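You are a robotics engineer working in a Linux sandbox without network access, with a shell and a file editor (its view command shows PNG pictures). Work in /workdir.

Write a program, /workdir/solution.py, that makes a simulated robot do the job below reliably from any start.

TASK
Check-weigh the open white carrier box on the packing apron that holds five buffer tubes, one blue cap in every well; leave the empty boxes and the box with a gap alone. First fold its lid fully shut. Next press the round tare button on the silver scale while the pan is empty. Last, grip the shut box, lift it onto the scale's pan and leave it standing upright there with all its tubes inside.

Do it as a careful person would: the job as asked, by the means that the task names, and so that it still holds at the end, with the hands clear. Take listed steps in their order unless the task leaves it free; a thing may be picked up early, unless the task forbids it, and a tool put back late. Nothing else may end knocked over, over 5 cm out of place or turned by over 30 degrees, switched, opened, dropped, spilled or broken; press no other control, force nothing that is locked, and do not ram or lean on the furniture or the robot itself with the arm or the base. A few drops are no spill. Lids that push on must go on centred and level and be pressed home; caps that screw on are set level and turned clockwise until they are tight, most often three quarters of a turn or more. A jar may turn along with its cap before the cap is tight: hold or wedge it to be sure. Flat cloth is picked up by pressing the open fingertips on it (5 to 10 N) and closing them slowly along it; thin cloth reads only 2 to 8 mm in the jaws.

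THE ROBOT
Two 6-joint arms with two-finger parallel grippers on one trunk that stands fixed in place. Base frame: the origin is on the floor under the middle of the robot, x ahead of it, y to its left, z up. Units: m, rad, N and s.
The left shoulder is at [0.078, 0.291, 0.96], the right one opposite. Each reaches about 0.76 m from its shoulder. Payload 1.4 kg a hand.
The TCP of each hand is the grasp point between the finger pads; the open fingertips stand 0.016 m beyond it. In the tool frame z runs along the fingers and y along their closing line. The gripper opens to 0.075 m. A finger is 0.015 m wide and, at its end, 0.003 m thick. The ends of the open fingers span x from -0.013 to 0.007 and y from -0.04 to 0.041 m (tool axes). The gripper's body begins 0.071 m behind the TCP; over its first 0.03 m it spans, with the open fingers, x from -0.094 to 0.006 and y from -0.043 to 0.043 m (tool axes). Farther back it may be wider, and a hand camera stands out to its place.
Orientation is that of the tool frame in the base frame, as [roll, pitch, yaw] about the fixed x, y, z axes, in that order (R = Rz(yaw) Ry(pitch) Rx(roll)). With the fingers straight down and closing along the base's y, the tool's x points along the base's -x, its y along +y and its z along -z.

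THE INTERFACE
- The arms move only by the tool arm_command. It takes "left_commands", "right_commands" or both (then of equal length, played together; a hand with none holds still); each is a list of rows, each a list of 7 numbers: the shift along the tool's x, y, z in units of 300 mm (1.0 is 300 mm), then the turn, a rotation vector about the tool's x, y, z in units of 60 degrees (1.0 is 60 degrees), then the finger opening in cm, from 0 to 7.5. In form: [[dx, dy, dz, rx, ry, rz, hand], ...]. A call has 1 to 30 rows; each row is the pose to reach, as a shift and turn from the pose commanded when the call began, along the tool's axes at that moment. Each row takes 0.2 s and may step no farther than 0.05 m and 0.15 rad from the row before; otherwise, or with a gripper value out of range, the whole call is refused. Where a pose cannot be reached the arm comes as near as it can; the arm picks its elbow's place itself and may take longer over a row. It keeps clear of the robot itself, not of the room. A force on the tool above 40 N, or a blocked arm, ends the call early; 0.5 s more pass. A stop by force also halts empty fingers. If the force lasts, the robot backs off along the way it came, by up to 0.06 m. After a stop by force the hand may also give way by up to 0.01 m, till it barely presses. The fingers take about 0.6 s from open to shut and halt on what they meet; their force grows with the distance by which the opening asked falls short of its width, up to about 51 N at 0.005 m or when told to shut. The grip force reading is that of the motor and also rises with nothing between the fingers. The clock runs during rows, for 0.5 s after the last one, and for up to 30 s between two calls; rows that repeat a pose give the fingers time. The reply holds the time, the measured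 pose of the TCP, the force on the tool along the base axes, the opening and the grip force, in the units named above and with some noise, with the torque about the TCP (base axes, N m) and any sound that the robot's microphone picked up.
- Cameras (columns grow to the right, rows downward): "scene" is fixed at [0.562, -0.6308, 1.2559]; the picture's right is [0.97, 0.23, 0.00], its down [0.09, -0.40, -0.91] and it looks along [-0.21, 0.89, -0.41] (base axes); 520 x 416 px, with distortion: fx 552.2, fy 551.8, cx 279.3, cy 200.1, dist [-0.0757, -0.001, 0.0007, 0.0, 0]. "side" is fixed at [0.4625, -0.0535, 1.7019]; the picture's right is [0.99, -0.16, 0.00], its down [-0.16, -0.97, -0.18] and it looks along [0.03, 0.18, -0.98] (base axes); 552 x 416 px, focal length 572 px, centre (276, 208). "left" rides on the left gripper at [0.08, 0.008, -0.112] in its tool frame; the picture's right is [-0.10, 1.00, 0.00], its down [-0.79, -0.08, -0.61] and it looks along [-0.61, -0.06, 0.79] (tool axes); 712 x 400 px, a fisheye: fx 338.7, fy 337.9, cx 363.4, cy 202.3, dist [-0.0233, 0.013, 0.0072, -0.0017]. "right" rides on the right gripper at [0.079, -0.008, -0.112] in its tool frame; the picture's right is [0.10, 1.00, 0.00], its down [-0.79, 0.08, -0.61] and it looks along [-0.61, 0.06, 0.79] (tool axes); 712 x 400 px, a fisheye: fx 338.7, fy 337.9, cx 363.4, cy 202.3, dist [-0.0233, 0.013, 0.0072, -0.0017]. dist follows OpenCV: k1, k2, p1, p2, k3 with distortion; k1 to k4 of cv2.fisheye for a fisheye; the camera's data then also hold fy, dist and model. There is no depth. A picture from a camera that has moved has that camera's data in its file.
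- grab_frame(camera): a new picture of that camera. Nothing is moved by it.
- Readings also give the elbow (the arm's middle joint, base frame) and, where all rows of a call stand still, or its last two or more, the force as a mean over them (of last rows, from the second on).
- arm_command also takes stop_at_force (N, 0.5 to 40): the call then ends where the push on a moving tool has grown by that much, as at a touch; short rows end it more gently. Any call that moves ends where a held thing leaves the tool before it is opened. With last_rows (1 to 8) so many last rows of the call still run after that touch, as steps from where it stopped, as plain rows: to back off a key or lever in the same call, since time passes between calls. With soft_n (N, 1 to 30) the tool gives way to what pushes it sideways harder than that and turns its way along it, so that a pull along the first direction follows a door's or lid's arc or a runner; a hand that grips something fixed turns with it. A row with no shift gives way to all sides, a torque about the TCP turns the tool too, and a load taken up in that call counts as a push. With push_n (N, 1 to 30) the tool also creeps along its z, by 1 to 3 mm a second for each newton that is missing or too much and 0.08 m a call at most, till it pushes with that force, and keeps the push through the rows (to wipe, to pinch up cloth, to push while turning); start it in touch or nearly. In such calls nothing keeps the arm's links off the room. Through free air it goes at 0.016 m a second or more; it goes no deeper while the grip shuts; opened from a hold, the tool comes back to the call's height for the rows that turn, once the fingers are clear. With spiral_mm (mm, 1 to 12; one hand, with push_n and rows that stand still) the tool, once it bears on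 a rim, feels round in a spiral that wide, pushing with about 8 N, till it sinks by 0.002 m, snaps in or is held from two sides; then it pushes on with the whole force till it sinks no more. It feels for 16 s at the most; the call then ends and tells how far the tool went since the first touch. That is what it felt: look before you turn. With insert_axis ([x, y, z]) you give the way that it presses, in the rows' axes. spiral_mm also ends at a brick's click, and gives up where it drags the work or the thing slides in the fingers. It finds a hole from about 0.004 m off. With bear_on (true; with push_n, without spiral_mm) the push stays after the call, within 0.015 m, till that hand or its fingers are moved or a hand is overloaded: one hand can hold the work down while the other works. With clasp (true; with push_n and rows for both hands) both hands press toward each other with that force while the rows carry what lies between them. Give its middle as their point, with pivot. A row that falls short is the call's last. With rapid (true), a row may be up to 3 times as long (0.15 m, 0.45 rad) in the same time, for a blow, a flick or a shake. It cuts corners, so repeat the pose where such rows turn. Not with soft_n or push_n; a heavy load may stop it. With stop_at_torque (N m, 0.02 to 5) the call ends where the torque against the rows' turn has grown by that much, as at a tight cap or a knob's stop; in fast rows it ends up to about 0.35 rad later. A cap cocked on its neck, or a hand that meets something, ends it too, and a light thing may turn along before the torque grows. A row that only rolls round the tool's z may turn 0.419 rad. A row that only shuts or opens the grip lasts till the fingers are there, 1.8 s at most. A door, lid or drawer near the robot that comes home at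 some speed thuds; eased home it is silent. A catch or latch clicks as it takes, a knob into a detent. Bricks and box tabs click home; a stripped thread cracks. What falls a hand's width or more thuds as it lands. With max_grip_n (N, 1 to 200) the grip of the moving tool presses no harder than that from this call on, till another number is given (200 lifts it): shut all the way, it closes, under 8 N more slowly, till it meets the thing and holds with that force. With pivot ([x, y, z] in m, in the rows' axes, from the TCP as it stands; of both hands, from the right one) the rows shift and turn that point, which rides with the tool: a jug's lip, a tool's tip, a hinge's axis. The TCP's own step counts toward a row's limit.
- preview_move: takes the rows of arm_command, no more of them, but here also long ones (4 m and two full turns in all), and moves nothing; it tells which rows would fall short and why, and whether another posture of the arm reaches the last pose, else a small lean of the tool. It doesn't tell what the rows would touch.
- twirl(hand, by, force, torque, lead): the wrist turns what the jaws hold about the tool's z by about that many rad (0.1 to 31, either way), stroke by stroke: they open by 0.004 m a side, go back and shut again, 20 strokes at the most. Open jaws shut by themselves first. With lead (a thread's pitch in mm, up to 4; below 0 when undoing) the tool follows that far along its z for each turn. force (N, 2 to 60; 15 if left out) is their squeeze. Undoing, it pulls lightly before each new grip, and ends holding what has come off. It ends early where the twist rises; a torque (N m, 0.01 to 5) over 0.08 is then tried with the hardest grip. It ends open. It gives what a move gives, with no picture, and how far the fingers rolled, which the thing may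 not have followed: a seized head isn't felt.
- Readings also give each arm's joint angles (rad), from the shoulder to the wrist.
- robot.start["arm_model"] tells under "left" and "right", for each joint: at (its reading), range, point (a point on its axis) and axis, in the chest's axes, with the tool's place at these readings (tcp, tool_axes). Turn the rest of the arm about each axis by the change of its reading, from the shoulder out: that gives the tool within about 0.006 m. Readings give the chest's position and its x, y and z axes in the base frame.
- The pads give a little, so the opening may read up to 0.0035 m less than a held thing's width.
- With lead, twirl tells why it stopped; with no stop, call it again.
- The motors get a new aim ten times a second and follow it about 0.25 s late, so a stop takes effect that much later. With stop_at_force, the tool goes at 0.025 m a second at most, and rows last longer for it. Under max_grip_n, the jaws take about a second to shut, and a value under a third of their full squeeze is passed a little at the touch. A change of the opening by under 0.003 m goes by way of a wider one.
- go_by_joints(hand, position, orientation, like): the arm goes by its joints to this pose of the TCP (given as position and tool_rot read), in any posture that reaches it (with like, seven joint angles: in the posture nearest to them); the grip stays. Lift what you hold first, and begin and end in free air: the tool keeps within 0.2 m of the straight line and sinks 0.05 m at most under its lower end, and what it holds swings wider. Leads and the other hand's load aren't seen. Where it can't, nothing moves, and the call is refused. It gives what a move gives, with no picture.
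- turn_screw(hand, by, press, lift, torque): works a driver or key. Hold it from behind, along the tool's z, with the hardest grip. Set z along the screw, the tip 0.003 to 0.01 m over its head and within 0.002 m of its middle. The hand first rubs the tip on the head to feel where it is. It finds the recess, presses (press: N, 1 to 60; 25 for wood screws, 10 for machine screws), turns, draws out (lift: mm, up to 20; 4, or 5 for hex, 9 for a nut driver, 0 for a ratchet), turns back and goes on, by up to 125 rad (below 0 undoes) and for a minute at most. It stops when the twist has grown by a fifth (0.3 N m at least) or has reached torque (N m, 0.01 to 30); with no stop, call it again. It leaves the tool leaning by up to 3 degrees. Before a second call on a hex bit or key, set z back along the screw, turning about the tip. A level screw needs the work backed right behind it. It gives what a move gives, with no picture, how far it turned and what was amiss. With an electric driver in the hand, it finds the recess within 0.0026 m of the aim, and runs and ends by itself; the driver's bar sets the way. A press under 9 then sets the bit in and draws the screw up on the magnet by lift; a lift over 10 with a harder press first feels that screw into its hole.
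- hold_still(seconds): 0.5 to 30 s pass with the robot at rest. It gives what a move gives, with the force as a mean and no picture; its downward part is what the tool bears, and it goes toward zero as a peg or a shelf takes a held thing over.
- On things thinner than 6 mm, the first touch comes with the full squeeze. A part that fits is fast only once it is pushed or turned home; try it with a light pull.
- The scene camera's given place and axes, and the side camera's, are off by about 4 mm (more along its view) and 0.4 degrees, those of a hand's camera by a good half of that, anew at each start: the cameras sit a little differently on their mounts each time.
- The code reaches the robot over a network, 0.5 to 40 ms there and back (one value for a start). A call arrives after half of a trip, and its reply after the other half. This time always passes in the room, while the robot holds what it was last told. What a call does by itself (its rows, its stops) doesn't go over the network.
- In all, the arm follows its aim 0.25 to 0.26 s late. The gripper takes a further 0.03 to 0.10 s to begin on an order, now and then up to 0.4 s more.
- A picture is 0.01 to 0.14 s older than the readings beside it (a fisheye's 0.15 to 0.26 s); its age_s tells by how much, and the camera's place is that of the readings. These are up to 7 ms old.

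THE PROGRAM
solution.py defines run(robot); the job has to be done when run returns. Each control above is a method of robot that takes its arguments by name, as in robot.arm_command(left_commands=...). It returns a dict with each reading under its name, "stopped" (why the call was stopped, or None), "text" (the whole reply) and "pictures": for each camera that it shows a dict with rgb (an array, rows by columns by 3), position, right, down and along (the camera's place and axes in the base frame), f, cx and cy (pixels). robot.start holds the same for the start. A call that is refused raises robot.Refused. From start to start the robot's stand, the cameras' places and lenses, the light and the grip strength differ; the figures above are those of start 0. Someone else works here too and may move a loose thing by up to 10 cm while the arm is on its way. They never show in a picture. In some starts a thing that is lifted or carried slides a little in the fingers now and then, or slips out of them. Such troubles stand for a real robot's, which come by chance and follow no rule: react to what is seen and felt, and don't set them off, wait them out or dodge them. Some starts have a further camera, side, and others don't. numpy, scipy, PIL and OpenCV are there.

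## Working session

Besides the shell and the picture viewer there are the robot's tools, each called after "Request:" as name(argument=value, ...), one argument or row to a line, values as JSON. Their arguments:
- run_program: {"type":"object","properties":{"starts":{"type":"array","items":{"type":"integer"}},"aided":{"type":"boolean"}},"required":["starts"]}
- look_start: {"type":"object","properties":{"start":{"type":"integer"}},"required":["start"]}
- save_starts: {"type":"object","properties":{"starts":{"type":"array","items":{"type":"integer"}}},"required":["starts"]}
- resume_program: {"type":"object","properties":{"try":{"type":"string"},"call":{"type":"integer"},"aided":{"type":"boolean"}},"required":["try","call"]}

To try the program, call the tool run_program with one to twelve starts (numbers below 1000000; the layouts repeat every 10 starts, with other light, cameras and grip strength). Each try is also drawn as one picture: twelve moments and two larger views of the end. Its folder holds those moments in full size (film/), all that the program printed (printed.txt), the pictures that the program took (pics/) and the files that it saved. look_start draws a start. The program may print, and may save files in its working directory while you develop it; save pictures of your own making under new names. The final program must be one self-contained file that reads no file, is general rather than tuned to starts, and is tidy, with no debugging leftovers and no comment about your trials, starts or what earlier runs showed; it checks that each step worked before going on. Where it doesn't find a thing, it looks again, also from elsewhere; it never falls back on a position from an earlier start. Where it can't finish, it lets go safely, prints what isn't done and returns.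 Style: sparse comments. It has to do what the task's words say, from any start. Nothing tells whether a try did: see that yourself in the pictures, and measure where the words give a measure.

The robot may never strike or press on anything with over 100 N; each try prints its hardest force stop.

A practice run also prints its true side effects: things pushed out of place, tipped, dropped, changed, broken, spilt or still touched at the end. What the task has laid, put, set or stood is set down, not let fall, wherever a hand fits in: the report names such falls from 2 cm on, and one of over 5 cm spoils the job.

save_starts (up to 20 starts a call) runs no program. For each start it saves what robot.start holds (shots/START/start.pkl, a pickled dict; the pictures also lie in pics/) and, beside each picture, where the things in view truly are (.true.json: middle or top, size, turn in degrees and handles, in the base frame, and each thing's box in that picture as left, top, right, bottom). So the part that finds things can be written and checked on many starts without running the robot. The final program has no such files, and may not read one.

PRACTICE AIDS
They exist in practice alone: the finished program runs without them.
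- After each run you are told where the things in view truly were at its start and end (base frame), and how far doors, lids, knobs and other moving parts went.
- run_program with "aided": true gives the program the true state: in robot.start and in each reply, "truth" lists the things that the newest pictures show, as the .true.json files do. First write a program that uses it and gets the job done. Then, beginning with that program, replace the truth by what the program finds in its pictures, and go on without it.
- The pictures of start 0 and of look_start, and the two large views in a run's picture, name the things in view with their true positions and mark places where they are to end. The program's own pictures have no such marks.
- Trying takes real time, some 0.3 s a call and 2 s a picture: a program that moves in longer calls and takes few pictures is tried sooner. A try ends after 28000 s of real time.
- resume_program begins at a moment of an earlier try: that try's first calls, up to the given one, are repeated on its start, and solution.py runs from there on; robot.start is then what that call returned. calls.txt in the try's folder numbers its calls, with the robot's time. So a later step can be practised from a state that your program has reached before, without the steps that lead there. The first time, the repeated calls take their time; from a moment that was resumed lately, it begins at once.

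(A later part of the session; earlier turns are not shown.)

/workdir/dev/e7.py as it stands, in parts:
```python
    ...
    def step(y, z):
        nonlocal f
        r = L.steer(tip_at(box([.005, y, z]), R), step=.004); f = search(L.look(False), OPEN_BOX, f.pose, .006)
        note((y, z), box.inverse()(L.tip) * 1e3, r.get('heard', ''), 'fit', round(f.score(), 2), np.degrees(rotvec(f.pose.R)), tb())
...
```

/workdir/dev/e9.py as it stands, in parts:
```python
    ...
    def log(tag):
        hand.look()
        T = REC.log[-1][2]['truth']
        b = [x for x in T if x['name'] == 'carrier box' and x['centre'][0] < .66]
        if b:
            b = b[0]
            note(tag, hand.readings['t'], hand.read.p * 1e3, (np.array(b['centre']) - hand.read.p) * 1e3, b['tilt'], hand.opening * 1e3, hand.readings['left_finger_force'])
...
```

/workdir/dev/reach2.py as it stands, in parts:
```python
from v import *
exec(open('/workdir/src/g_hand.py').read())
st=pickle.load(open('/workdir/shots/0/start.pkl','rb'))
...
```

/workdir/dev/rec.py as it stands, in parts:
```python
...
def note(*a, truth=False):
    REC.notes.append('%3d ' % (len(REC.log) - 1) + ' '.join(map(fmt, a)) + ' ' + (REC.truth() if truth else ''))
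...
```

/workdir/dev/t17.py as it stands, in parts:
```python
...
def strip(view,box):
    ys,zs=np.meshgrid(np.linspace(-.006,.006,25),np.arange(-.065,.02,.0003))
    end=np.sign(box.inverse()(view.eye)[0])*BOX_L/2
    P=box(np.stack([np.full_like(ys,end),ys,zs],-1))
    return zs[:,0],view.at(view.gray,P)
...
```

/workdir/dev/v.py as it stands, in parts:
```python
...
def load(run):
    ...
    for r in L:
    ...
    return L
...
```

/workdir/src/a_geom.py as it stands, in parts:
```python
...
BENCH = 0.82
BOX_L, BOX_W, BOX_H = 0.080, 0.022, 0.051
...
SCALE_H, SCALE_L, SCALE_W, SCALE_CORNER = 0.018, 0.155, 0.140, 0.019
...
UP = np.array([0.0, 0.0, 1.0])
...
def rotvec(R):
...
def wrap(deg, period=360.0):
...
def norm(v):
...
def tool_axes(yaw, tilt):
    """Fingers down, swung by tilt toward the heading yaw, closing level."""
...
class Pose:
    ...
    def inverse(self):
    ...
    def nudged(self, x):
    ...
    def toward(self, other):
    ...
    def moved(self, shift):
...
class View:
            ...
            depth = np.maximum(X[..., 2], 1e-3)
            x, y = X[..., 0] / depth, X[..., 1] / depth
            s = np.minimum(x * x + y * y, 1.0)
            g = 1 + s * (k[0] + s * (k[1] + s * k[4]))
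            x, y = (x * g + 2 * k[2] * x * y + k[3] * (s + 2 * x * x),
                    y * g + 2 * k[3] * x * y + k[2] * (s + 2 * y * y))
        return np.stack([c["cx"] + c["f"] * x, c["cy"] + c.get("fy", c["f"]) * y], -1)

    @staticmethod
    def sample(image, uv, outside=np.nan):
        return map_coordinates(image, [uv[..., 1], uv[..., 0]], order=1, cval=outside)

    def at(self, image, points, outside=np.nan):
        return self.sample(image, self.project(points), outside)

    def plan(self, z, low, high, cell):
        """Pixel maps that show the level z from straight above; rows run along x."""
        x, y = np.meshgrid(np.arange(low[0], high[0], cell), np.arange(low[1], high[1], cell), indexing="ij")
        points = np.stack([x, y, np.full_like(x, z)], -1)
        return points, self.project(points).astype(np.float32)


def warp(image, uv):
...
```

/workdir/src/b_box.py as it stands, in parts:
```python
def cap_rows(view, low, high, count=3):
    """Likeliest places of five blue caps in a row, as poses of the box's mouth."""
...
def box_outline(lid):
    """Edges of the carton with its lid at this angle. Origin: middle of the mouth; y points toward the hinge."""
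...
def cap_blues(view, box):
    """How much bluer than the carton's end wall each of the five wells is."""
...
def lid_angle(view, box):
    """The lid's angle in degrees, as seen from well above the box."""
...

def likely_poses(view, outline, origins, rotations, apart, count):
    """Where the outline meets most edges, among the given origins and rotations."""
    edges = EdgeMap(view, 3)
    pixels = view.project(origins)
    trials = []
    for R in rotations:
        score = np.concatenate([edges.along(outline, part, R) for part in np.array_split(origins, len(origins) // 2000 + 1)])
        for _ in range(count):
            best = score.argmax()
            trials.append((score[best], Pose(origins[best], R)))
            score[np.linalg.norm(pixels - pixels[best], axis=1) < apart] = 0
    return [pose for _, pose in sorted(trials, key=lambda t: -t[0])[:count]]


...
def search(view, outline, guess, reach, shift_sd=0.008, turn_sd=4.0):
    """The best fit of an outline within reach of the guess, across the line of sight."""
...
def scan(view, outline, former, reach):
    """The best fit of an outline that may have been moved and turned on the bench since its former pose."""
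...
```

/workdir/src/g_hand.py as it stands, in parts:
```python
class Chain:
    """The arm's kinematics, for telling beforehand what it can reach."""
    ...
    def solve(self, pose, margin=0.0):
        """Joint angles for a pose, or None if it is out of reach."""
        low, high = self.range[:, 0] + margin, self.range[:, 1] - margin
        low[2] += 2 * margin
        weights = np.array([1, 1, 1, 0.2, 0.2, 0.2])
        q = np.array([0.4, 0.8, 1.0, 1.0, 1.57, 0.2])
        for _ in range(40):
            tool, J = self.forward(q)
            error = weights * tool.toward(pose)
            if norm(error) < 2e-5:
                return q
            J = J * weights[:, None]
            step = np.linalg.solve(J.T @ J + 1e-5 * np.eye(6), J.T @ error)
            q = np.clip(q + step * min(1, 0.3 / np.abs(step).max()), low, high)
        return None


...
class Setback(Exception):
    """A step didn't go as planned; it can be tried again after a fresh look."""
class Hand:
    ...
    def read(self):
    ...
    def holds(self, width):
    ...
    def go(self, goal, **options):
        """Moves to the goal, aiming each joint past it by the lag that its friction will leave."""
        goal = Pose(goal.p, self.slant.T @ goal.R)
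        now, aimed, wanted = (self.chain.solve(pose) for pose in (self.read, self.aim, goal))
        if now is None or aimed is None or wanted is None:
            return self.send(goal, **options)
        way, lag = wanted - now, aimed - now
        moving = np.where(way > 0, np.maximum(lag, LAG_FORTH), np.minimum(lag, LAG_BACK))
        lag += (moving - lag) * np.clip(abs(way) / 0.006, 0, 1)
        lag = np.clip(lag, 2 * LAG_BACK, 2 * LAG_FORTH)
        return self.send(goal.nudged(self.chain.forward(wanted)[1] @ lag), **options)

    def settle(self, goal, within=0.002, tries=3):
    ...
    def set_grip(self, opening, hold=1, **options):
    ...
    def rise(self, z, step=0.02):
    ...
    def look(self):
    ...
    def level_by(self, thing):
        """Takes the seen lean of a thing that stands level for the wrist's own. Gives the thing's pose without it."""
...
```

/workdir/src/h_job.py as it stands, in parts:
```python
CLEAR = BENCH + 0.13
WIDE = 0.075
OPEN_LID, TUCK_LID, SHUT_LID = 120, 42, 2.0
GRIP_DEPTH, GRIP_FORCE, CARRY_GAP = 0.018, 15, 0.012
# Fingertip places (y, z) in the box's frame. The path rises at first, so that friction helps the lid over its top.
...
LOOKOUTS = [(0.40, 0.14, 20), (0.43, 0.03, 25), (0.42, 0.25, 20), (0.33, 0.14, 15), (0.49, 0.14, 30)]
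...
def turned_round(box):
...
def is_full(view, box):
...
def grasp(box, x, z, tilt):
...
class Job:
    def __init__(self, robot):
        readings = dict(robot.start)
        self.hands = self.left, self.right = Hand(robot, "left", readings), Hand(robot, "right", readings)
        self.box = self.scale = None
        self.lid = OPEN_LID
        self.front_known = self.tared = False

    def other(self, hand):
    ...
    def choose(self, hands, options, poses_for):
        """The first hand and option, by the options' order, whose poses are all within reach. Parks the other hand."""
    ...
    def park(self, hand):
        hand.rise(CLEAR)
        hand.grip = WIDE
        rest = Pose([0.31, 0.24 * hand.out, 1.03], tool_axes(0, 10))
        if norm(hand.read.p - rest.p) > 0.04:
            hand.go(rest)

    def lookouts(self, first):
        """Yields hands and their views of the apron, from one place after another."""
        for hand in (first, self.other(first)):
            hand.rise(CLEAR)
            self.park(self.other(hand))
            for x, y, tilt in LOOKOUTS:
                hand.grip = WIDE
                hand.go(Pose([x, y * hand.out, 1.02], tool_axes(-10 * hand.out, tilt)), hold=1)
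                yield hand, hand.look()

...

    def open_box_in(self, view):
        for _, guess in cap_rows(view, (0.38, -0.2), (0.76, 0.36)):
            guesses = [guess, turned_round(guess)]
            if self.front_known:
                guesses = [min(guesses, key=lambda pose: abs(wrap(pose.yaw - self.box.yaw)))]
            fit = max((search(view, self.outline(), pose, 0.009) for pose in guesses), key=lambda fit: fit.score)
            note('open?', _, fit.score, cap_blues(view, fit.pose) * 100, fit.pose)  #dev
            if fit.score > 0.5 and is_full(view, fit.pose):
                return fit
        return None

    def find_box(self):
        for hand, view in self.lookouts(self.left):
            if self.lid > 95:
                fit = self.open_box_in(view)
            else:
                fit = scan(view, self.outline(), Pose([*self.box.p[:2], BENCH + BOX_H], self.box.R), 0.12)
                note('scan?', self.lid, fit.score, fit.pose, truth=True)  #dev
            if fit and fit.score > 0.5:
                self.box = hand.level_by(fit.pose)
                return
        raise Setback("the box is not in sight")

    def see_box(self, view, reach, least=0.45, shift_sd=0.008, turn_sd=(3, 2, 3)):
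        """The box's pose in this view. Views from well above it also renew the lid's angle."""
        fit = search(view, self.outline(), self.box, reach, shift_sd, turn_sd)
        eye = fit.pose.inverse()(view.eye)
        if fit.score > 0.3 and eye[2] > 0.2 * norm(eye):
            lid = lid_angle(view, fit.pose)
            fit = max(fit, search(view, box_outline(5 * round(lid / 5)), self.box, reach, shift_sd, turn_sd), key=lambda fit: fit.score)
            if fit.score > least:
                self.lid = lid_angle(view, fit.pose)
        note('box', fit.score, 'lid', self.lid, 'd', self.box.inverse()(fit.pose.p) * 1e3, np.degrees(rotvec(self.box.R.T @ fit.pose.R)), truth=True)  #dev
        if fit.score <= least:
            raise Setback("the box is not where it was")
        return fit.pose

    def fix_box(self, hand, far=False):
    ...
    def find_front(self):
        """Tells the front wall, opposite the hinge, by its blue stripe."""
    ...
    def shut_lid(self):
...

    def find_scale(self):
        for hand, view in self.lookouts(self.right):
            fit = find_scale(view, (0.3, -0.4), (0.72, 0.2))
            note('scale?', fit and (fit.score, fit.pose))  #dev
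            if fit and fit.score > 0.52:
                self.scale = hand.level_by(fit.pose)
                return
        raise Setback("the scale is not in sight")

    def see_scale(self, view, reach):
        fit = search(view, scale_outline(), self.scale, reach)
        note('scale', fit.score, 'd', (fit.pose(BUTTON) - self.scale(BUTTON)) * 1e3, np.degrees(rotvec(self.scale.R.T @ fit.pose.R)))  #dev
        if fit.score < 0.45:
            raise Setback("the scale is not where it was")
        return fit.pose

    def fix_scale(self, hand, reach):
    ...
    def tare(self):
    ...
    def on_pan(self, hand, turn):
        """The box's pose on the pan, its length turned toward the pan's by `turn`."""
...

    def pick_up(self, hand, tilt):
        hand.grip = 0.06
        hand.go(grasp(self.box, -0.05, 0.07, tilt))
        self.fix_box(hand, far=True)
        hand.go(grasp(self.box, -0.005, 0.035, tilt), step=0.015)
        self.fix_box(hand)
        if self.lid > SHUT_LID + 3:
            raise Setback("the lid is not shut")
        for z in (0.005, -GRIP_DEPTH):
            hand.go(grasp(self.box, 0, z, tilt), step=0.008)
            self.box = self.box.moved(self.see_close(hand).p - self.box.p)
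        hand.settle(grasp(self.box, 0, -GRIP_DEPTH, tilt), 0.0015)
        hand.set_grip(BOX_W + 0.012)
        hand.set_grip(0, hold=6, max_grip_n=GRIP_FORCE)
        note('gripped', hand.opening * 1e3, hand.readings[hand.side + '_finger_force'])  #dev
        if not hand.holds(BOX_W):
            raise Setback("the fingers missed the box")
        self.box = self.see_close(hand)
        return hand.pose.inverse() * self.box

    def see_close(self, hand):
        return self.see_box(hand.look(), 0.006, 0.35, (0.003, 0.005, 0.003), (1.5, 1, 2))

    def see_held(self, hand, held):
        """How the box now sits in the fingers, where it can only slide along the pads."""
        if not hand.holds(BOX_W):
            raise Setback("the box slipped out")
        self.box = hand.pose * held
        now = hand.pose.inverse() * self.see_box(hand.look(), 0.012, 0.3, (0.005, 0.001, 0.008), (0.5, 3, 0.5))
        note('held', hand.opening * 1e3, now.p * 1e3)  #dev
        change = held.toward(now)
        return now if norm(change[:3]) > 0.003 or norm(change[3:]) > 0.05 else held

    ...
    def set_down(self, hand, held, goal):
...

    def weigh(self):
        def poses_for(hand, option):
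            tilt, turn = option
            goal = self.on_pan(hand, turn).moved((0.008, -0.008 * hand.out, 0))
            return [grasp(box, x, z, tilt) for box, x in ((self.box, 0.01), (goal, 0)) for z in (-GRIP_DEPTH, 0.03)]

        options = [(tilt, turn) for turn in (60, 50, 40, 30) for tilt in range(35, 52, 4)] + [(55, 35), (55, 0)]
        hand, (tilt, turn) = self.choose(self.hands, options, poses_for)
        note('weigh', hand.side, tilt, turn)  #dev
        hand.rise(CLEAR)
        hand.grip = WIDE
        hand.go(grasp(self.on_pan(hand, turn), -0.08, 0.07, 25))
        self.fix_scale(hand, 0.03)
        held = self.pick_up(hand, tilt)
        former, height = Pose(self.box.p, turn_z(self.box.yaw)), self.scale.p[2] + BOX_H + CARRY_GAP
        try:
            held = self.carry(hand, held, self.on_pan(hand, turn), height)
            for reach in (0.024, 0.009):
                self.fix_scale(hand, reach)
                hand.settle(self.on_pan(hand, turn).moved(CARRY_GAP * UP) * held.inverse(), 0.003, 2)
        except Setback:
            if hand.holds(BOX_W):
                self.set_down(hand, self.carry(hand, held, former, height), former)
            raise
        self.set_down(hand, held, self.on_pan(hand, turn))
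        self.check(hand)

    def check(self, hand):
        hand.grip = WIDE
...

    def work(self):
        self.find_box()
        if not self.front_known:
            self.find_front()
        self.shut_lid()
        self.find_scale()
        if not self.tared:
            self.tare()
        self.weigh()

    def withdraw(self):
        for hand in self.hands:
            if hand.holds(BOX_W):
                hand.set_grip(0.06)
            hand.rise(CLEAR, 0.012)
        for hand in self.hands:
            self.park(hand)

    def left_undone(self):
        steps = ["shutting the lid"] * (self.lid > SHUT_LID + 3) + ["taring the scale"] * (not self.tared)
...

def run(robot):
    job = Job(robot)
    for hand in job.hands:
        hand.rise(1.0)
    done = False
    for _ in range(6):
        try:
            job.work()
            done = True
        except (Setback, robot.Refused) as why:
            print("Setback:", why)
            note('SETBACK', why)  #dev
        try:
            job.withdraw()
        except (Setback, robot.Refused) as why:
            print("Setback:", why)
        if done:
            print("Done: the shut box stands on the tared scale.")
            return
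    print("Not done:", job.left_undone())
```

View /workdir/dev/s.png

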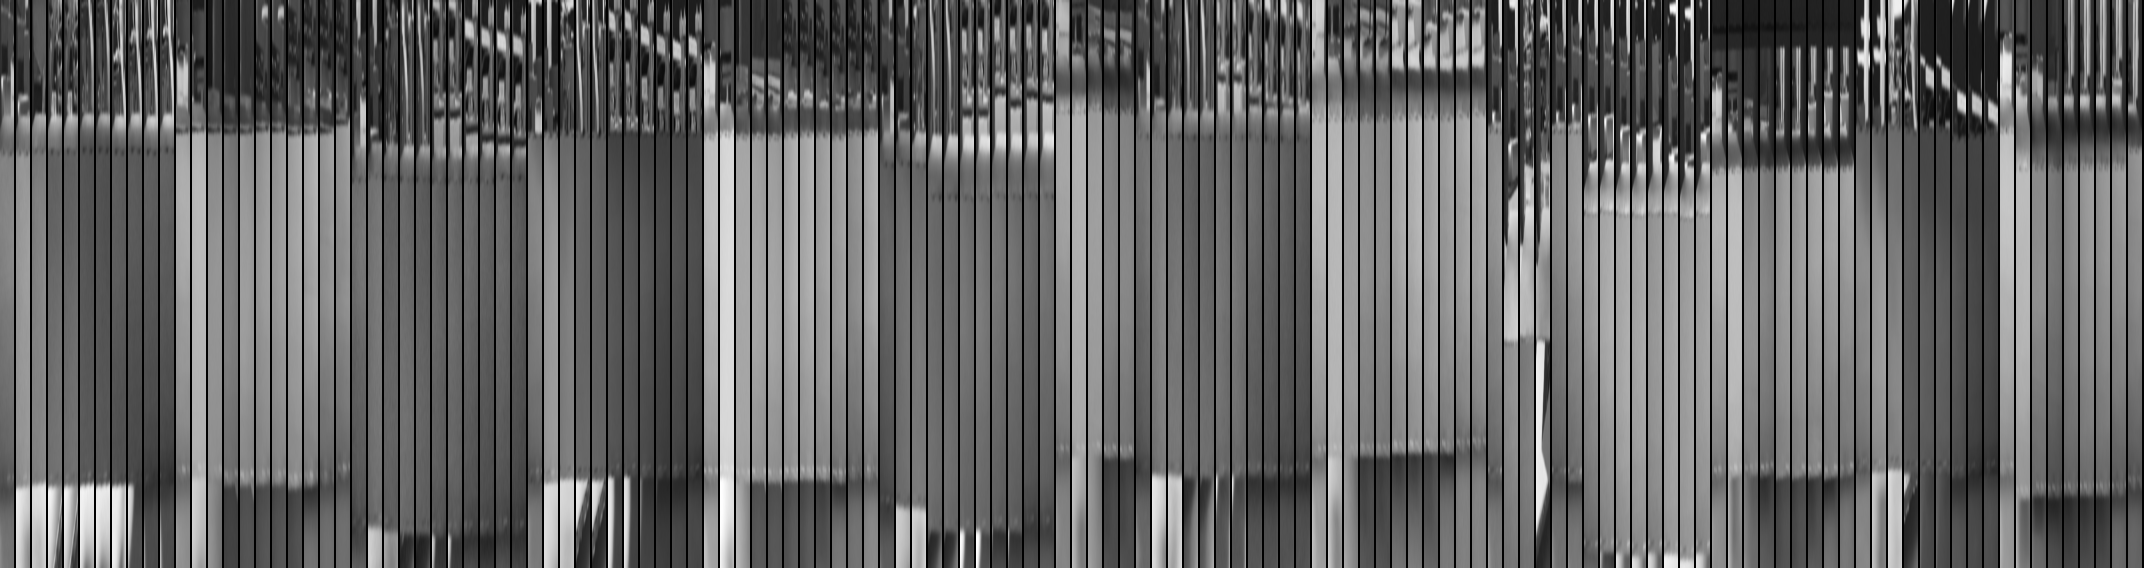

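```bash
cd /workdir/dev && cat > t18.py <<'E'
from v import *
out=pickle.load(open('/tmp/strips.pkl','rb')); ims=[]; last=None
for run,c,z,g,dz in out:
    d=np.gradient(np.nan_to_num(g,nan=np.nanmean(g)),axis=0)
    r=np.sqrt((d**2).mean(1)); base=np.median(r[(z>-.045)&(z<-.028)])
    i0=np.argmin(abs(z+.04))
    res=[]
    for k in (2.5,3.5,5):
        hit=r>max(k*base,k*.001)
        up=i0+np.argmax(hit[i0:]); dn=i0-np.argmax(hit[i0::-1]); res.append(f'{z[up]*1e3:5.1f} {z[dn]*1e3:5.1f}')
    if run!=last: print(run); last=run
    print('  ',c,f'base {base*1e3:.1f} wallmax {r[(z>-.045)&(z<-.03)].max()*1e3:.1f} peak {r[up-3:up+6].max()*1e3:4.0f}',' | '.join(res),f'true {dz:.1f}') if (c%3==0 or run in('011_start6','013')) else 0
    im=np.clip(np.log(r/base)/np.log(10)*255,0,255).astype(np.uint8)[::-1,None]
    ims.append(np.pad(cv2.resize(im,(12,im.shape[0]*2),interpolation=0),((0,0),(0,2))))
cv2.imwrite('s.png',np.hstack(ims))
E
python t18.py
```

```text
009_start0
   114 base 4.2 wallmax 6.8 peak   70  -3.8 -49.1 |  -3.8 -50.9 |  -3.8 -50.9 true -15.9
   117 base 2.7 wallmax 3.8 peak   77  -3.8 -50.9 |  -3.8 -50.9 |  -3.8 -52.4 true -16.1
   120 base 3.0 wallmax 4.4 peak   49  -3.5 -50.6 |  -3.5 -51.5 |  -3.5 -51.8 true -15.5
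   123 base 3.9 wallmax 5.5 peak   82  -3.5 -50.6 |  -3.5 -50.9 |  -3.5 -51.2 true -17.3
009_start1
   135 base 2.4 wallmax 4.5 peak  187  -0.5 -48.2 |  -0.5 -50.0 |  -0.5 -50.3 true -2.1
   138 base 2.2 wallmax 4.6 peak  210  -1.1 -50.6 |  -0.8 -50.6 |  -0.8 -50.6 true -1.1
   141 base 3.1 wallmax 5.7 peak  198  -0.8 -48.5 |  -0.8 -50.3 |  -0.8 -50.3 true -1.6
   144 base 3.6 wallmax 6.9 peak  221  -0.8 -48.2 |  -0.8 -49.7 |  -0.5 -50.6 true -1.2
   147 base 3.6 wallmax 7.1 peak  232   0.7 -47.3 |   0.7 -49.1 |   0.7 -49.1 true -1.5
009_start2
   126 base 5.4 wallmax 7.5 peak   44  -8.0 -57.8 |  -8.0 -58.1 |  -7.7 -59.3 true -10.4
   129 base 6.2 wallmax 8.1 peak   55  -8.0 -57.8 |  -7.7 -57.8 |  -7.7 -58.1 true -11.2
   132 base 6.5 wallmax 9.5 peak   48  -8.0 -57.8 |  -8.0 -57.8 |  -7.7 -59.0 true -10.7
   135 base 6.1 wallmax 9.0 peak   59  -7.4 -57.2 |  -7.1 -57.5 |  -7.1 -57.5 true -10.0
   138 base 6.9 wallmax 9.1 peak   61  -7.4 -57.5 |  -7.4 -57.8 |  -7.4 -57.8 true -10.0
010_start3
   111 base 2.8 wallmax 6.3 peak  193  -3.8 -46.7 |  -1.1 -47.9 |  -1.1 -48.5 true -16.8
   114 base 1.4 wallmax 2.1 peak    8  -8.0 -48.2 |  -5.0 -50.0 |  -4.4 -50.0 true -18.1
   117 base 1.6 wallmax 2.4 peak  128  -3.2 -49.4 |  -0.8 -49.4 |  -0.8 -49.4 true -18.4
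   120 base 2.1 wallmax 3.3 peak  102  -1.4 -49.7 |  -1.1 -49.7 |  -1.1 -49.7 true -18.6
010_start4
   129 base 3.0 wallmax 7.1 peak   92  -1.4 -48.8 |  -1.4 -49.7 |  -1.4 -49.7 true -2.0
   132 base 1.1 wallmax 1.5 peak   94  -1.1 -49.4 |  -1.1 -49.4 |  -1.1 -49.4 true -2.6
   135 base 1.4 wallmax 2.0 peak  142  -1.4 -49.1 |  -1.4 -50.0 |  -1.4 -50.0 true -1.8
   138 base 2.1 wallmax 4.7 peak  182  -1.4 -49.7 |  -1.4 -49.7 |  -1.4 -49.7 true -2.7
010_start5
   108 base 3.6 wallmax 5.4 peak   54  -5.6 -53.0 |  -5.6 -53.3 |  -5.3 -54.2 true -13.3
   111 base 2.4 wallmax 3.4 peak   54  -6.8 -53.3 |  -5.3 -53.6 |  -5.3 -53.6 true -14.7
   114 base 2.2 wallmax 3.0 peak   76  -5.9 -53.9 |  -5.6 -53.9 |  -5.6 -53.9 true -14.1
   117 base 2.5 wallmax 3.7 peak   55 -10.7 -57.5 | -10.7 -57.8 | -10.4 -58.7 true -17.4
010_start7
   117 base 2.9 wallmax 5.7 peak   86   2.5 -46.1 |   2.5 -46.4 |   2.5 -46.4 true -11.2
010_start8
   123 base 4.2 wallmax 5.9 peak   77  -1.4 -49.7 |  -1.4 -50.9 |  -1.4 -50.9 true -21.3
   126 base 4.0 wallmax 6.3 peak   40  -1.4 -49.4 |  -1.4 -50.3 |  -1.1 -50.6 true -22.0
010_start9
   108 base 3.5 wallmax 8.2 peak   37   1.3 -45.2 |   1.3 -45.5 |   1.3 -46.7 true -18.3
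   111 base 2.1 wallmax 3.4 peak   36   1.3 -46.1 |   1.3 -46.4 |   1.3 -46.4 true -18.0
   114 base 2.3 wallmax 4.4 peak   59   1.3 -46.4 |   1.3 -46.4 |   1.3 -46.7 true -17.1
   117 base 3.2 wallmax 6.6 peak   62   1.3 -46.1 |   1.3 -46.1 |   1.3 -46.1 true -16.2
011_start6
   199 base 4.1 wallmax 7.7 peak  121  -0.5 -48.8 |  -0.5 -49.7 |  -0.2 -49.7 true -5.0
   202 base 3.2 wallmax 117.8 peak  118 -32.3 -40.1 | -32.3 -40.1 | -32.3 -40.1 true -34.2
   205 base 3.2 wallmax 96.9 peak   97 -31.7 -40.1 | -31.7 -40.1 | -31.7 -40.1 true -34.2
   208 base 39.7 wallmax 185.1 peak  244 -31.4 -40.1 | -31.4 -40.1 |  15.1 -40.1 true -35.2
013
   2 base 4.3 wallmax 7.6 peak  145  -0.5 -48.8 |  -0.5 -49.7 |  -0.2 -49.7 true 0.0
   5 base 3.7 wallmax 6.9 peak   79  -0.5 -49.4 |  -0.5 -49.7 |  -0.5 -49.7 true 0.0
   8 base 3.4 wallmax 6.4 peak   74 -12.8 -59.3 | -12.8 -59.9 | -12.8 -60.5 true 0.0
   11 base 3.4 wallmax 5.1 peak   72 -12.5 -60.2 | -12.5 -60.2 | -12.5 -60.5 true 0.0
   14 base 2.4 wallmax 4.1 peak   75 -13.1 -59.6 | -13.1 -60.5 | -12.8 -60.5 true 0.0
   17 base 2.5 wallmax 3.2 peak   71 -13.1 -59.9 | -13.1 -61.1 | -13.1 -61.1 true 0.0
   20 base 2.7 wallmax 3.8 peak   70 -12.8 -60.5 | -12.8 -60.5 | -12.8 -60.5 true 0.0
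   23 base 2.3 wallmax 3.8 peak   72 -12.8 -60.8 | -12.8 -60.8 | -12.8 -60.8 true 0.0
   26 base 2.4 wallmax 3.1 peak   78 -13.7 -61.4 | -13.4 -61.7 | -13.4 -61.7 true 0.0
   29 base 2.5 wallmax 3.9 peak   75 -13.1 -60.5 | -12.8 -60.5 | -12.8 -60.8 true 0.0
011_start7
   138 base 2.7 wallmax 7.6 peak  153  -6.2 -42.5 |  -6.2 -49.1 |  -6.2 -49.4 true -1.6
   141 base 3.4 wallmax 6.5 peak  168  -6.2 -49.1 |  -5.9 -49.1 |  -5.9 -49.4 true -0.5
   144 base 3.3 wallmax 6.1 peak  170  -6.2 -49.4 |  -6.2 -49.4 |  -6.2 -49.4 true -0.7
011_start10
   153 base 2.1 wallmax 5.0 peak  149 -15.8 -45.8 |  -0.5 -48.5 |  -0.2 -48.8 true -18.9
   165 base 2.8 wallmax 6.1 peak  122  -0.8 -45.8 |  -0.8 -46.1 |  -0.5 -46.4 true -18.4
011_start11
   135 base 2.7 wallmax 5.8 peak   61  -5.9 -47.6 |  -5.9 -51.8 |  -5.9 -51.8 true -8.1
   144 base 4.4 wallmax 6.5 peak  126  -3.5 -49.4 |  -3.2 -50.9 |  -3.2 -51.2 true -8.8
```

View /workdir/dev/s.png

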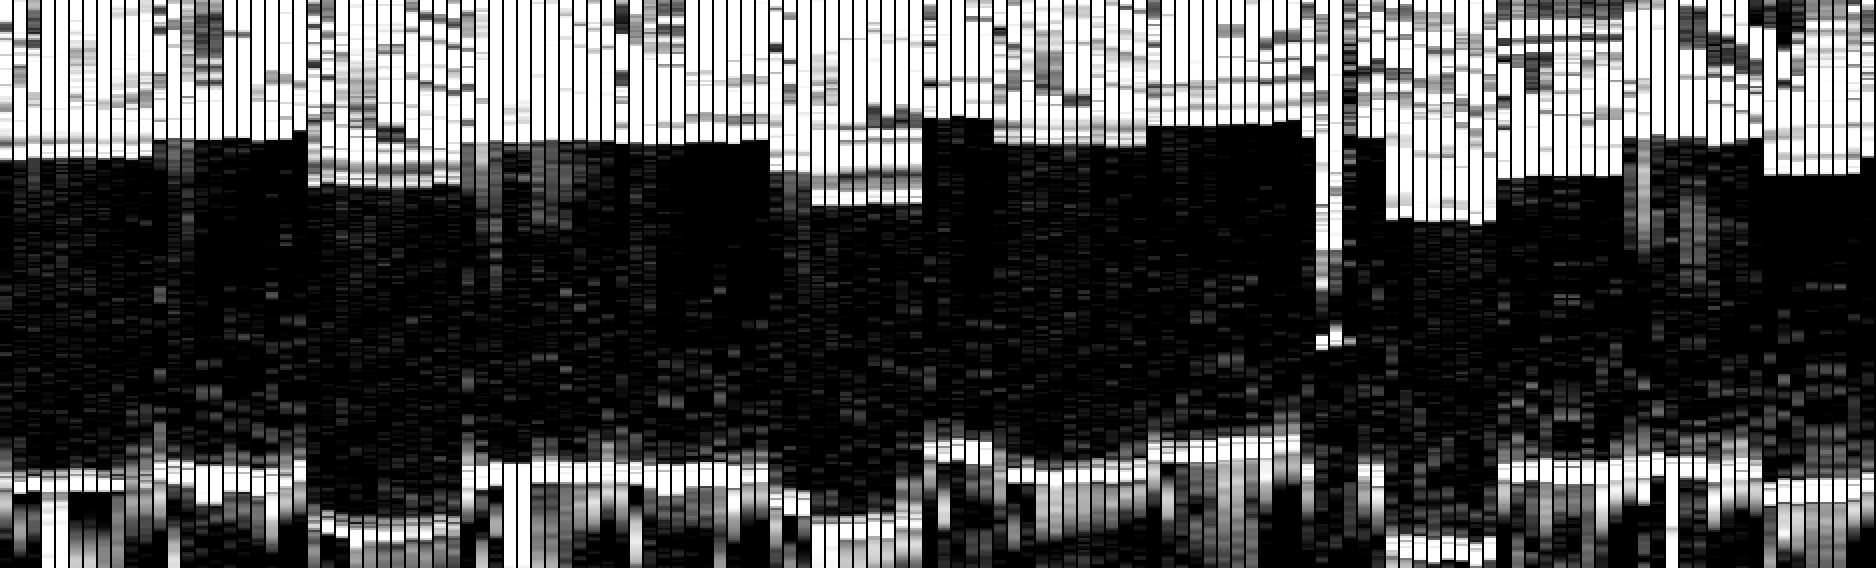

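```bash
cd /workdir && cp -r src dev/src_v2 && python - <<'E'
import re
p='src/b_box.py'; s=open(p).read()
s=s.replace('''def likely_poses(''','''def top_offset(view, box):
    """How much higher than at this pose the shut box stands, by the seam that ends its plain end wall."""
    ys, zs = np.meshgrid(np.linspace(-0.006, 0.006, 25), np.arange(-0.042, 0.02, 0.0003))
    end = np.full_like(ys, np.sign(box.inverse()(view.eye)[0]) * BOX_L / 2)
    slopes = np.gradient(view.at(view.gray, box(np.stack([end, ys, zs], -1)), 0.0), axis=0)
    rough = np.sqrt((slopes ** 2).mean(1))
    return float(zs[np.argmax(rough > max(0.018, 3.5 * np.percentile(rough, 20))), 0] + 0.001)


def likely_poses(''')
s+='''

def fit_box(view, guess, lid, reach, shift_sd=0.008, turn_sd=4.0):
    """The best fit of the box near the guess, and its lid's angle, which only views from well above renew."""
    fit = search(view, box_outline(5 * round(lid / 5)), guess, reach, shift_sd, turn_sd)
    eye = fit.pose.inverse()(view.eye)
    if fit.score < 0.3 or eye[2] < 0.2 * norm(eye):
        return fit, lid
    outline = box_outline(5 * round(lid_angle(view, fit.pose) / 5))
    fit = max(fit, search(view, outline, guess, reach, shift_sd, turn_sd), key=lambda fit: fit.score)
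    return fit, lid_angle(view, fit.pose)
'''
open(p,'w').write(s)

p='src/g_hand.py'; s=open(p).read()
s=s.replace("low[2] += 2 * margin","low[2] += 3.5 * margin")
s=s.replace('''        if now is None or aimed is None or wanted is None:
            return''','''        if wanted is None:
            raise Setback("the %s hand can't reach that far" % self.side)
        if now is None or aimed is None:
            return''')
open(p,'w').write(s)

p='src/h_job.py'; s=open(p).read()
def swap(name,new):
    global s
    m=re.search(r'^    def %s\(.*?(?=^    def |^def |\Z)'%name,s,re.S|re.M); assert m,name
    tail='\n\n' if m.group(0).endswith('\n\n\n') else '\n'
    s=s[:m.start()]+(new.strip('\n')+'\n'+tail if new else '')+s[m.end():]
s=s.replace("GRIP_DEPTH, GRIP_FORCE, CARRY_GAP = 0.018, 15, 0.012","GRIP_DEPTH, GRIP_FORCE, CARRY_GAP, MOST_SLIDE = 0.022, 15, 0.012, 0.008")
s=s.replace('''        self.front_known = self.tared = False
''','''        self.box_known = self.front_known = self.tared = False
        self.searches = 0
''')
swap('lookouts','''
    def lookouts(self, first, skip):
        """Yields hands and their views of the apron, from one place after another."""
        for hand in (first, self.other(first)):
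            hand.rise(CLEAR)
            self.park(self.other(hand))
            for x, y, tilt in np.roll(LOOKOUTS, -skip, 0):
                hand.grip = WIDE
                hand.go(Pose([x, y * hand.out, 1.02], tool_axes(-10 * hand.out, tilt)), hold=1)
                yield hand, hand.look()
''')
swap('outline','')
swap('open_box_in','''
    def box_guesses(self, view):
        """Yields groups of poses at which the box may stand."""
        if self.lid > 60:
            for _, guess in cap_rows(view, (0.38, -0.2), (0.76, 0.36)):
                ways = [guess, turned_round(guess)]
                yield [min(ways, key=lambda pose: abs(wrap(pose.yaw - self.box.yaw)))] if self.front_known else ways
        if self.front_known:
            former = Pose([*self.box.p[:2], BENCH + BOX_H], self.box.R)
            yield [scan(view, box_outline(5 * round(self.lid / 5)), former, 0.12).pose]
''')
swap('find_box','''
    def find_box(self):
        for hand, view in self.lookouts(self.left, self.searches["box"]):
            self.searches["box"] += 1
            for guesses in self.box_guesses(view):
                fit, lid = max((fit_box(view, guess, self.lid, 0.009) for guess in guesses), key=lambda f: f[0].score)
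                note('box?', fit.score, lid, cap_blues(view, fit.pose) * 100, fit.pose, truth=True)  #dev
                if fit.score > 0.5 and (is_full(view, fit.pose) if lid > 60 else self.front_known):
                    self.box, self.lid, self.box_known = hand.level_by(fit.pose), lid, True
                    return
        raise Setback("the box is not in sight")
''')
s=s.replace("self.searches = 0",'self.searches = {"box": 0, "scale": 0}')
swap('see_box','''
    def see_box(self, view, reach, least=0.45, shift_sd=0.008, turn_sd=(3, 2, 3)):
        fit, lid = fit_box(view, self.box, self.lid, reach, shift_sd, turn_sd)
        note('box', fit.score, 'lid', lid, 'd', self.box.inverse()(fit.pose.p) * 1e3, np.degrees(rotvec(self.box.R.T @ fit.pose.R)), truth=True)  #dev
        if fit.score < least:
            self.box_known = False
            raise Setback("the box is not where it was")
        self.lid = lid
        return fit.pose
''')
swap('find_scale','''
    def find_scale(self):
        for hand, view in self.lookouts(self.right, self.searches["scale"]):
            self.searches["scale"] += 1
            fit = find_scale(view, (0.3, -0.4), (0.72, 0.2))
            note('scale?', fit and (fit.score, fit.pose))  #dev
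            if fit and fit.score > 0.48:
                self.scale, self.scale_known = hand.level_by(fit.pose), True
                return
        raise Setback("the scale is not in sight")
''')
s=s.replace("self.box_known = self.front_known = self.tared = False","self.box_known = self.scale_known = self.front_known = self.tared = False")
s=s.replace('''        if fit.score < 0.45:
            raise Setback("the scale''','''        if fit.score < 0.45:
            self.scale_known = False
            raise Setback("the scale''')
swap('pick_up','''
    def pick_up(self, hand, tilt):
        """Grips the box and gives its pose in the tool's frame."""
        hand.grip = 0.06
        hand.go(grasp(self.box, -0.05, 0.07, tilt))
        self.fix_box(hand, far=True)
        hand.go(grasp(self.box, -0.005, 0.035, tilt), step=0.015)
        self.fix_box(hand)
        if self.lid > SHUT_LID + 3:
            raise Setback("the lid is not shut")
        for z in (0.005, 0.004 - GRIP_DEPTH):
            hand.go(grasp(self.box, 0, z, tilt), step=0.008)
            self.box = self.box.moved(self.see_close(hand).p - self.box.p)
        hand.settle(grasp(self.box, 0, -GRIP_DEPTH, tilt), 0.0015)
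        hand.set_grip(BOX_W + 0.012)
        hand.set_grip(0, hold=6, max_grip_n=GRIP_FORCE)
        note('gripped', hand.opening * 1e3, hand.readings[hand.side + '_finger_force'])  #dev
        if not hand.holds(BOX_W):
            raise Setback("the fingers missed the box")
        self.box = self.box.moved(self.see_close(hand).p - self.box.p)
        return hand.pose.inverse() * self.box
''')
swap('see_close','''
    def see_close(self, hand):
        view = hand.look()
        pose = self.see_box(view, 0.006, 0.35, (0.003, 0.005, 0.003), (1.5, 1, 2))
        offset = top_offset(view, pose)
        note('top', offset * 1e3)  #dev
        return pose.moved(offset * UP) if abs(offset) < 0.008 else pose
''')
swap('see_held','''
    @staticmethod
    def see_held(hand, held):
        """How the box now sits in the fingers."""
        offset = top_offset(hand.look(), hand.pose * held)
        note('held', hand.opening * 1e3, offset * 1e3, held.p * 1e3, hand.pose * held, truth=True)  #dev
        if not hand.holds(BOX_W):
            raise Setback("the box slipped out")
        return held.moved(offset * held.R[:, 2])

    def clear_of_scale(self, box):
        rim = (self.scale.inverse() * box)([(x * BOX_L, y * BOX_W, 0) for x in (-0.5, 0, 0.5) for y in (-0.5, 0.5)])
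        return (abs(rim[:, :2]) > (SCALE_L / 2 + 0.02, SCALE_W / 2 + 0.02)).any(1).all()
''')
swap('carry','''
    def carry(self, hand, held, start, goal):
        """Takes the box over the goal, low above bench and scale. If it slides far, it is put down for a new grip."""
        way = start.toward(goal) * (1, 1, 0, 1, 1, 1)
        blocked = [not self.clear_of_scale(start.nudged(share * way)) for share in np.arange(21) / 20] + [True]
        edge = max(blocked.index(True) - 1, 0) / 20
        climb = max(goal.p[2] - start.p[2], 0) + 0.004
        stages = [(0, 0), (edge / 2, 0), (edge, 0)] * (edge > 0) + [(edge, climb), ((edge + 1) / 2, climb), (1, climb)]
        gripped = held
        for share, height in stages:
            below = start.nudged(share * way)
            for _ in range(3):
                self.box, former = below.moved((height + CARRY_GAP) * UP), held
                hand.go(self.box * held.inverse(), step=0.012)
                hand.settle(self.box * held.inverse(), 0.004, 2)
                held = self.see_held(hand, held)
                if norm(held.p - gripped.p) > MOST_SLIDE and share <= edge and not blocked[0]:
                    self.set_down(hand, held, below)
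                    raise Setback("the box slid in the fingers")
                if norm(held.p - former.p) < 0.003:
                    break
        return held
''')
swap('weigh','''
    def weigh(self):
        def poses_for(hand, option):
            tilt, turn = option
            goal = self.on_pan(hand, turn).moved((0.008, -0.008 * hand.out, 0))
            return [grasp(box, x, z, tilt) for box, x in ((self.box, 0.01), (goal, 0)) for z in (-GRIP_DEPTH, 0.04)]

        options = [(tilt, turn) for turn in (60, 50, 40, 30) for tilt in range(35, 52, 4)] + [(55, 35), (55, 0)]
        hand, (tilt, turn) = self.choose(self.hands, options, poses_for)
        note('weigh', hand.side, tilt, turn)  #dev
        hand.rise(CLEAR)
        hand.grip = WIDE
        hand.go(grasp(self.on_pan(hand, turn), -0.02, 0.045, tilt), hold=1)
        self.fix_scale(hand, 0.03)
        held = self.pick_up(hand, tilt)
        start = self.box
        held = self.carry(hand, held, start, self.on_pan(hand, turn))
        try:
            for reach in (0.024, 0.009):
                self.fix_scale(hand, reach)
                hand.settle(self.on_pan(hand, turn).moved(CARRY_GAP * UP) * held.inverse(), 0.003, 2)
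        except Setback:
            if hand.holds(BOX_W):
                self.set_down(hand, self.carry(hand, held, self.on_pan(hand, turn), start), start)
            raise
        self.set_down(hand, held, self.on_pan(hand, turn))
        self.check(hand)
''')
s=s.replace('''        hand.grip = WIDE
        hand.go(grasp(self.box, -0.07, 0.06, 28))
''','''        hand, tilt = self.choose([hand], range(28, 60, 6), lambda hand, t: [grasp(self.box, -0.07, 0.06, t)])
        hand.grip = WIDE
        hand.go(grasp(self.box, -0.07, 0.06, tilt), hold=1)
''')
swap('work','''
    def work(self):
        if not self.box_known:
            self.find_box()
        if not self.front_known:
            self.find_front()
        self.shut_lid()
        if not self.scale_known:
            self.find_scale()
        if not self.tared:
            self.tare()
        self.weigh()
''')
swap('withdraw','''
    def withdraw(self):
        for hand in self.hands:
            if hand.opening > hand.grip + 0.004:
                hand.set_grip(max(0.06, hand.opening + 0.005))
            hand.rise(CLEAR, 0.012)
        for hand in self.hands:
            self.park(hand)
''')
s=s[:s.index('def run(robot)')]+'''def run(robot):
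    def succeeds(step):
        try:
            step()
            return True
        except (Setback, robot.Refused) as why:
            print("Setback:", why)
            note('SETBACK', why)  #dev
            return False

    job = Job(robot)
    for _ in range(10):
        done = succeeds(job.work)
        clear = any(succeeds(job.withdraw) for _ in range(3))
        if done:
            print("Done: the shut box stands on the tared scale." if clear else "Not done: taking the hands away")
            return
    print("Not done:", job.left_undone())
'''
open(p,'w').write(s)
E
dev/build.sh; grep -n "outline()" src/h_job.py; cd dev; python - <<'E'
from v import *
exec(open('../src/g_hand.py').read())
st=load('013_start6')[0][2]
import pickle
S=pickle.load(open('../shots/0/start.pkl','rb'))
for side,out in(('left',1),('right',-1)):
    c=Chain(S,side)
    for x,y,t in [(0.40, 0.14, 20), (0.43, 0.03, 25), (0.42, 0.25, 20), (0.33, 0.14, 15), (0.49, 0.14, 30)]:
        q=c.solve(Pose([x,y*out,1.02],tool_axes(-10*out,t)),.12); print(side,x,y,None if q is None else q.round(2).tolist())
    print(c.solve(Pose([0.31, 0.24 * out, 1.03], tool_axes(0, 10)),.12))
E
```

```text
214:        fit = search(view, scale_outline(), self.scale, reach)
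left 0.4 0.14 [0.45, 0.26, 1.37, 1.18, 1.66, 0.26]
left 0.43 0.03 [0.66, 0.57, 0.94, 1.24, 1.77, 0.45]
left 0.42 0.25 [0.14, 0.21, 1.44, 1.15, 1.56, -0.04]
left 0.33 0.14 [0.54, 0.1, 1.55, 1.25, 1.66, 0.35]
left 0.49 0.14 [0.38, 0.43, 1.17, 1.02, 1.67, 0.17]
[ 0.2 -0.   1.6  1.4  1.6  0.2]
right 0.4 0.14 [0.45, 0.26, 1.37, 1.18, 1.66, 0.26]
right 0.43 0.03 [0.66, 0.57, 0.94, 1.24, 1.77, 0.45]
right 0.42 0.25 [0.14, 0.21, 1.44, 1.15, 1.56, -0.04]
right 0.33 0.14 [0.54, 0.1, 1.55, 1.25, 1.66, 0.35]
right 0.49 0.14 [0.38, 0.43, 1.17, 1.02, 1.67, 0.18]
[ 0.2 -0.   1.6  1.4  1.6  0.2]
```

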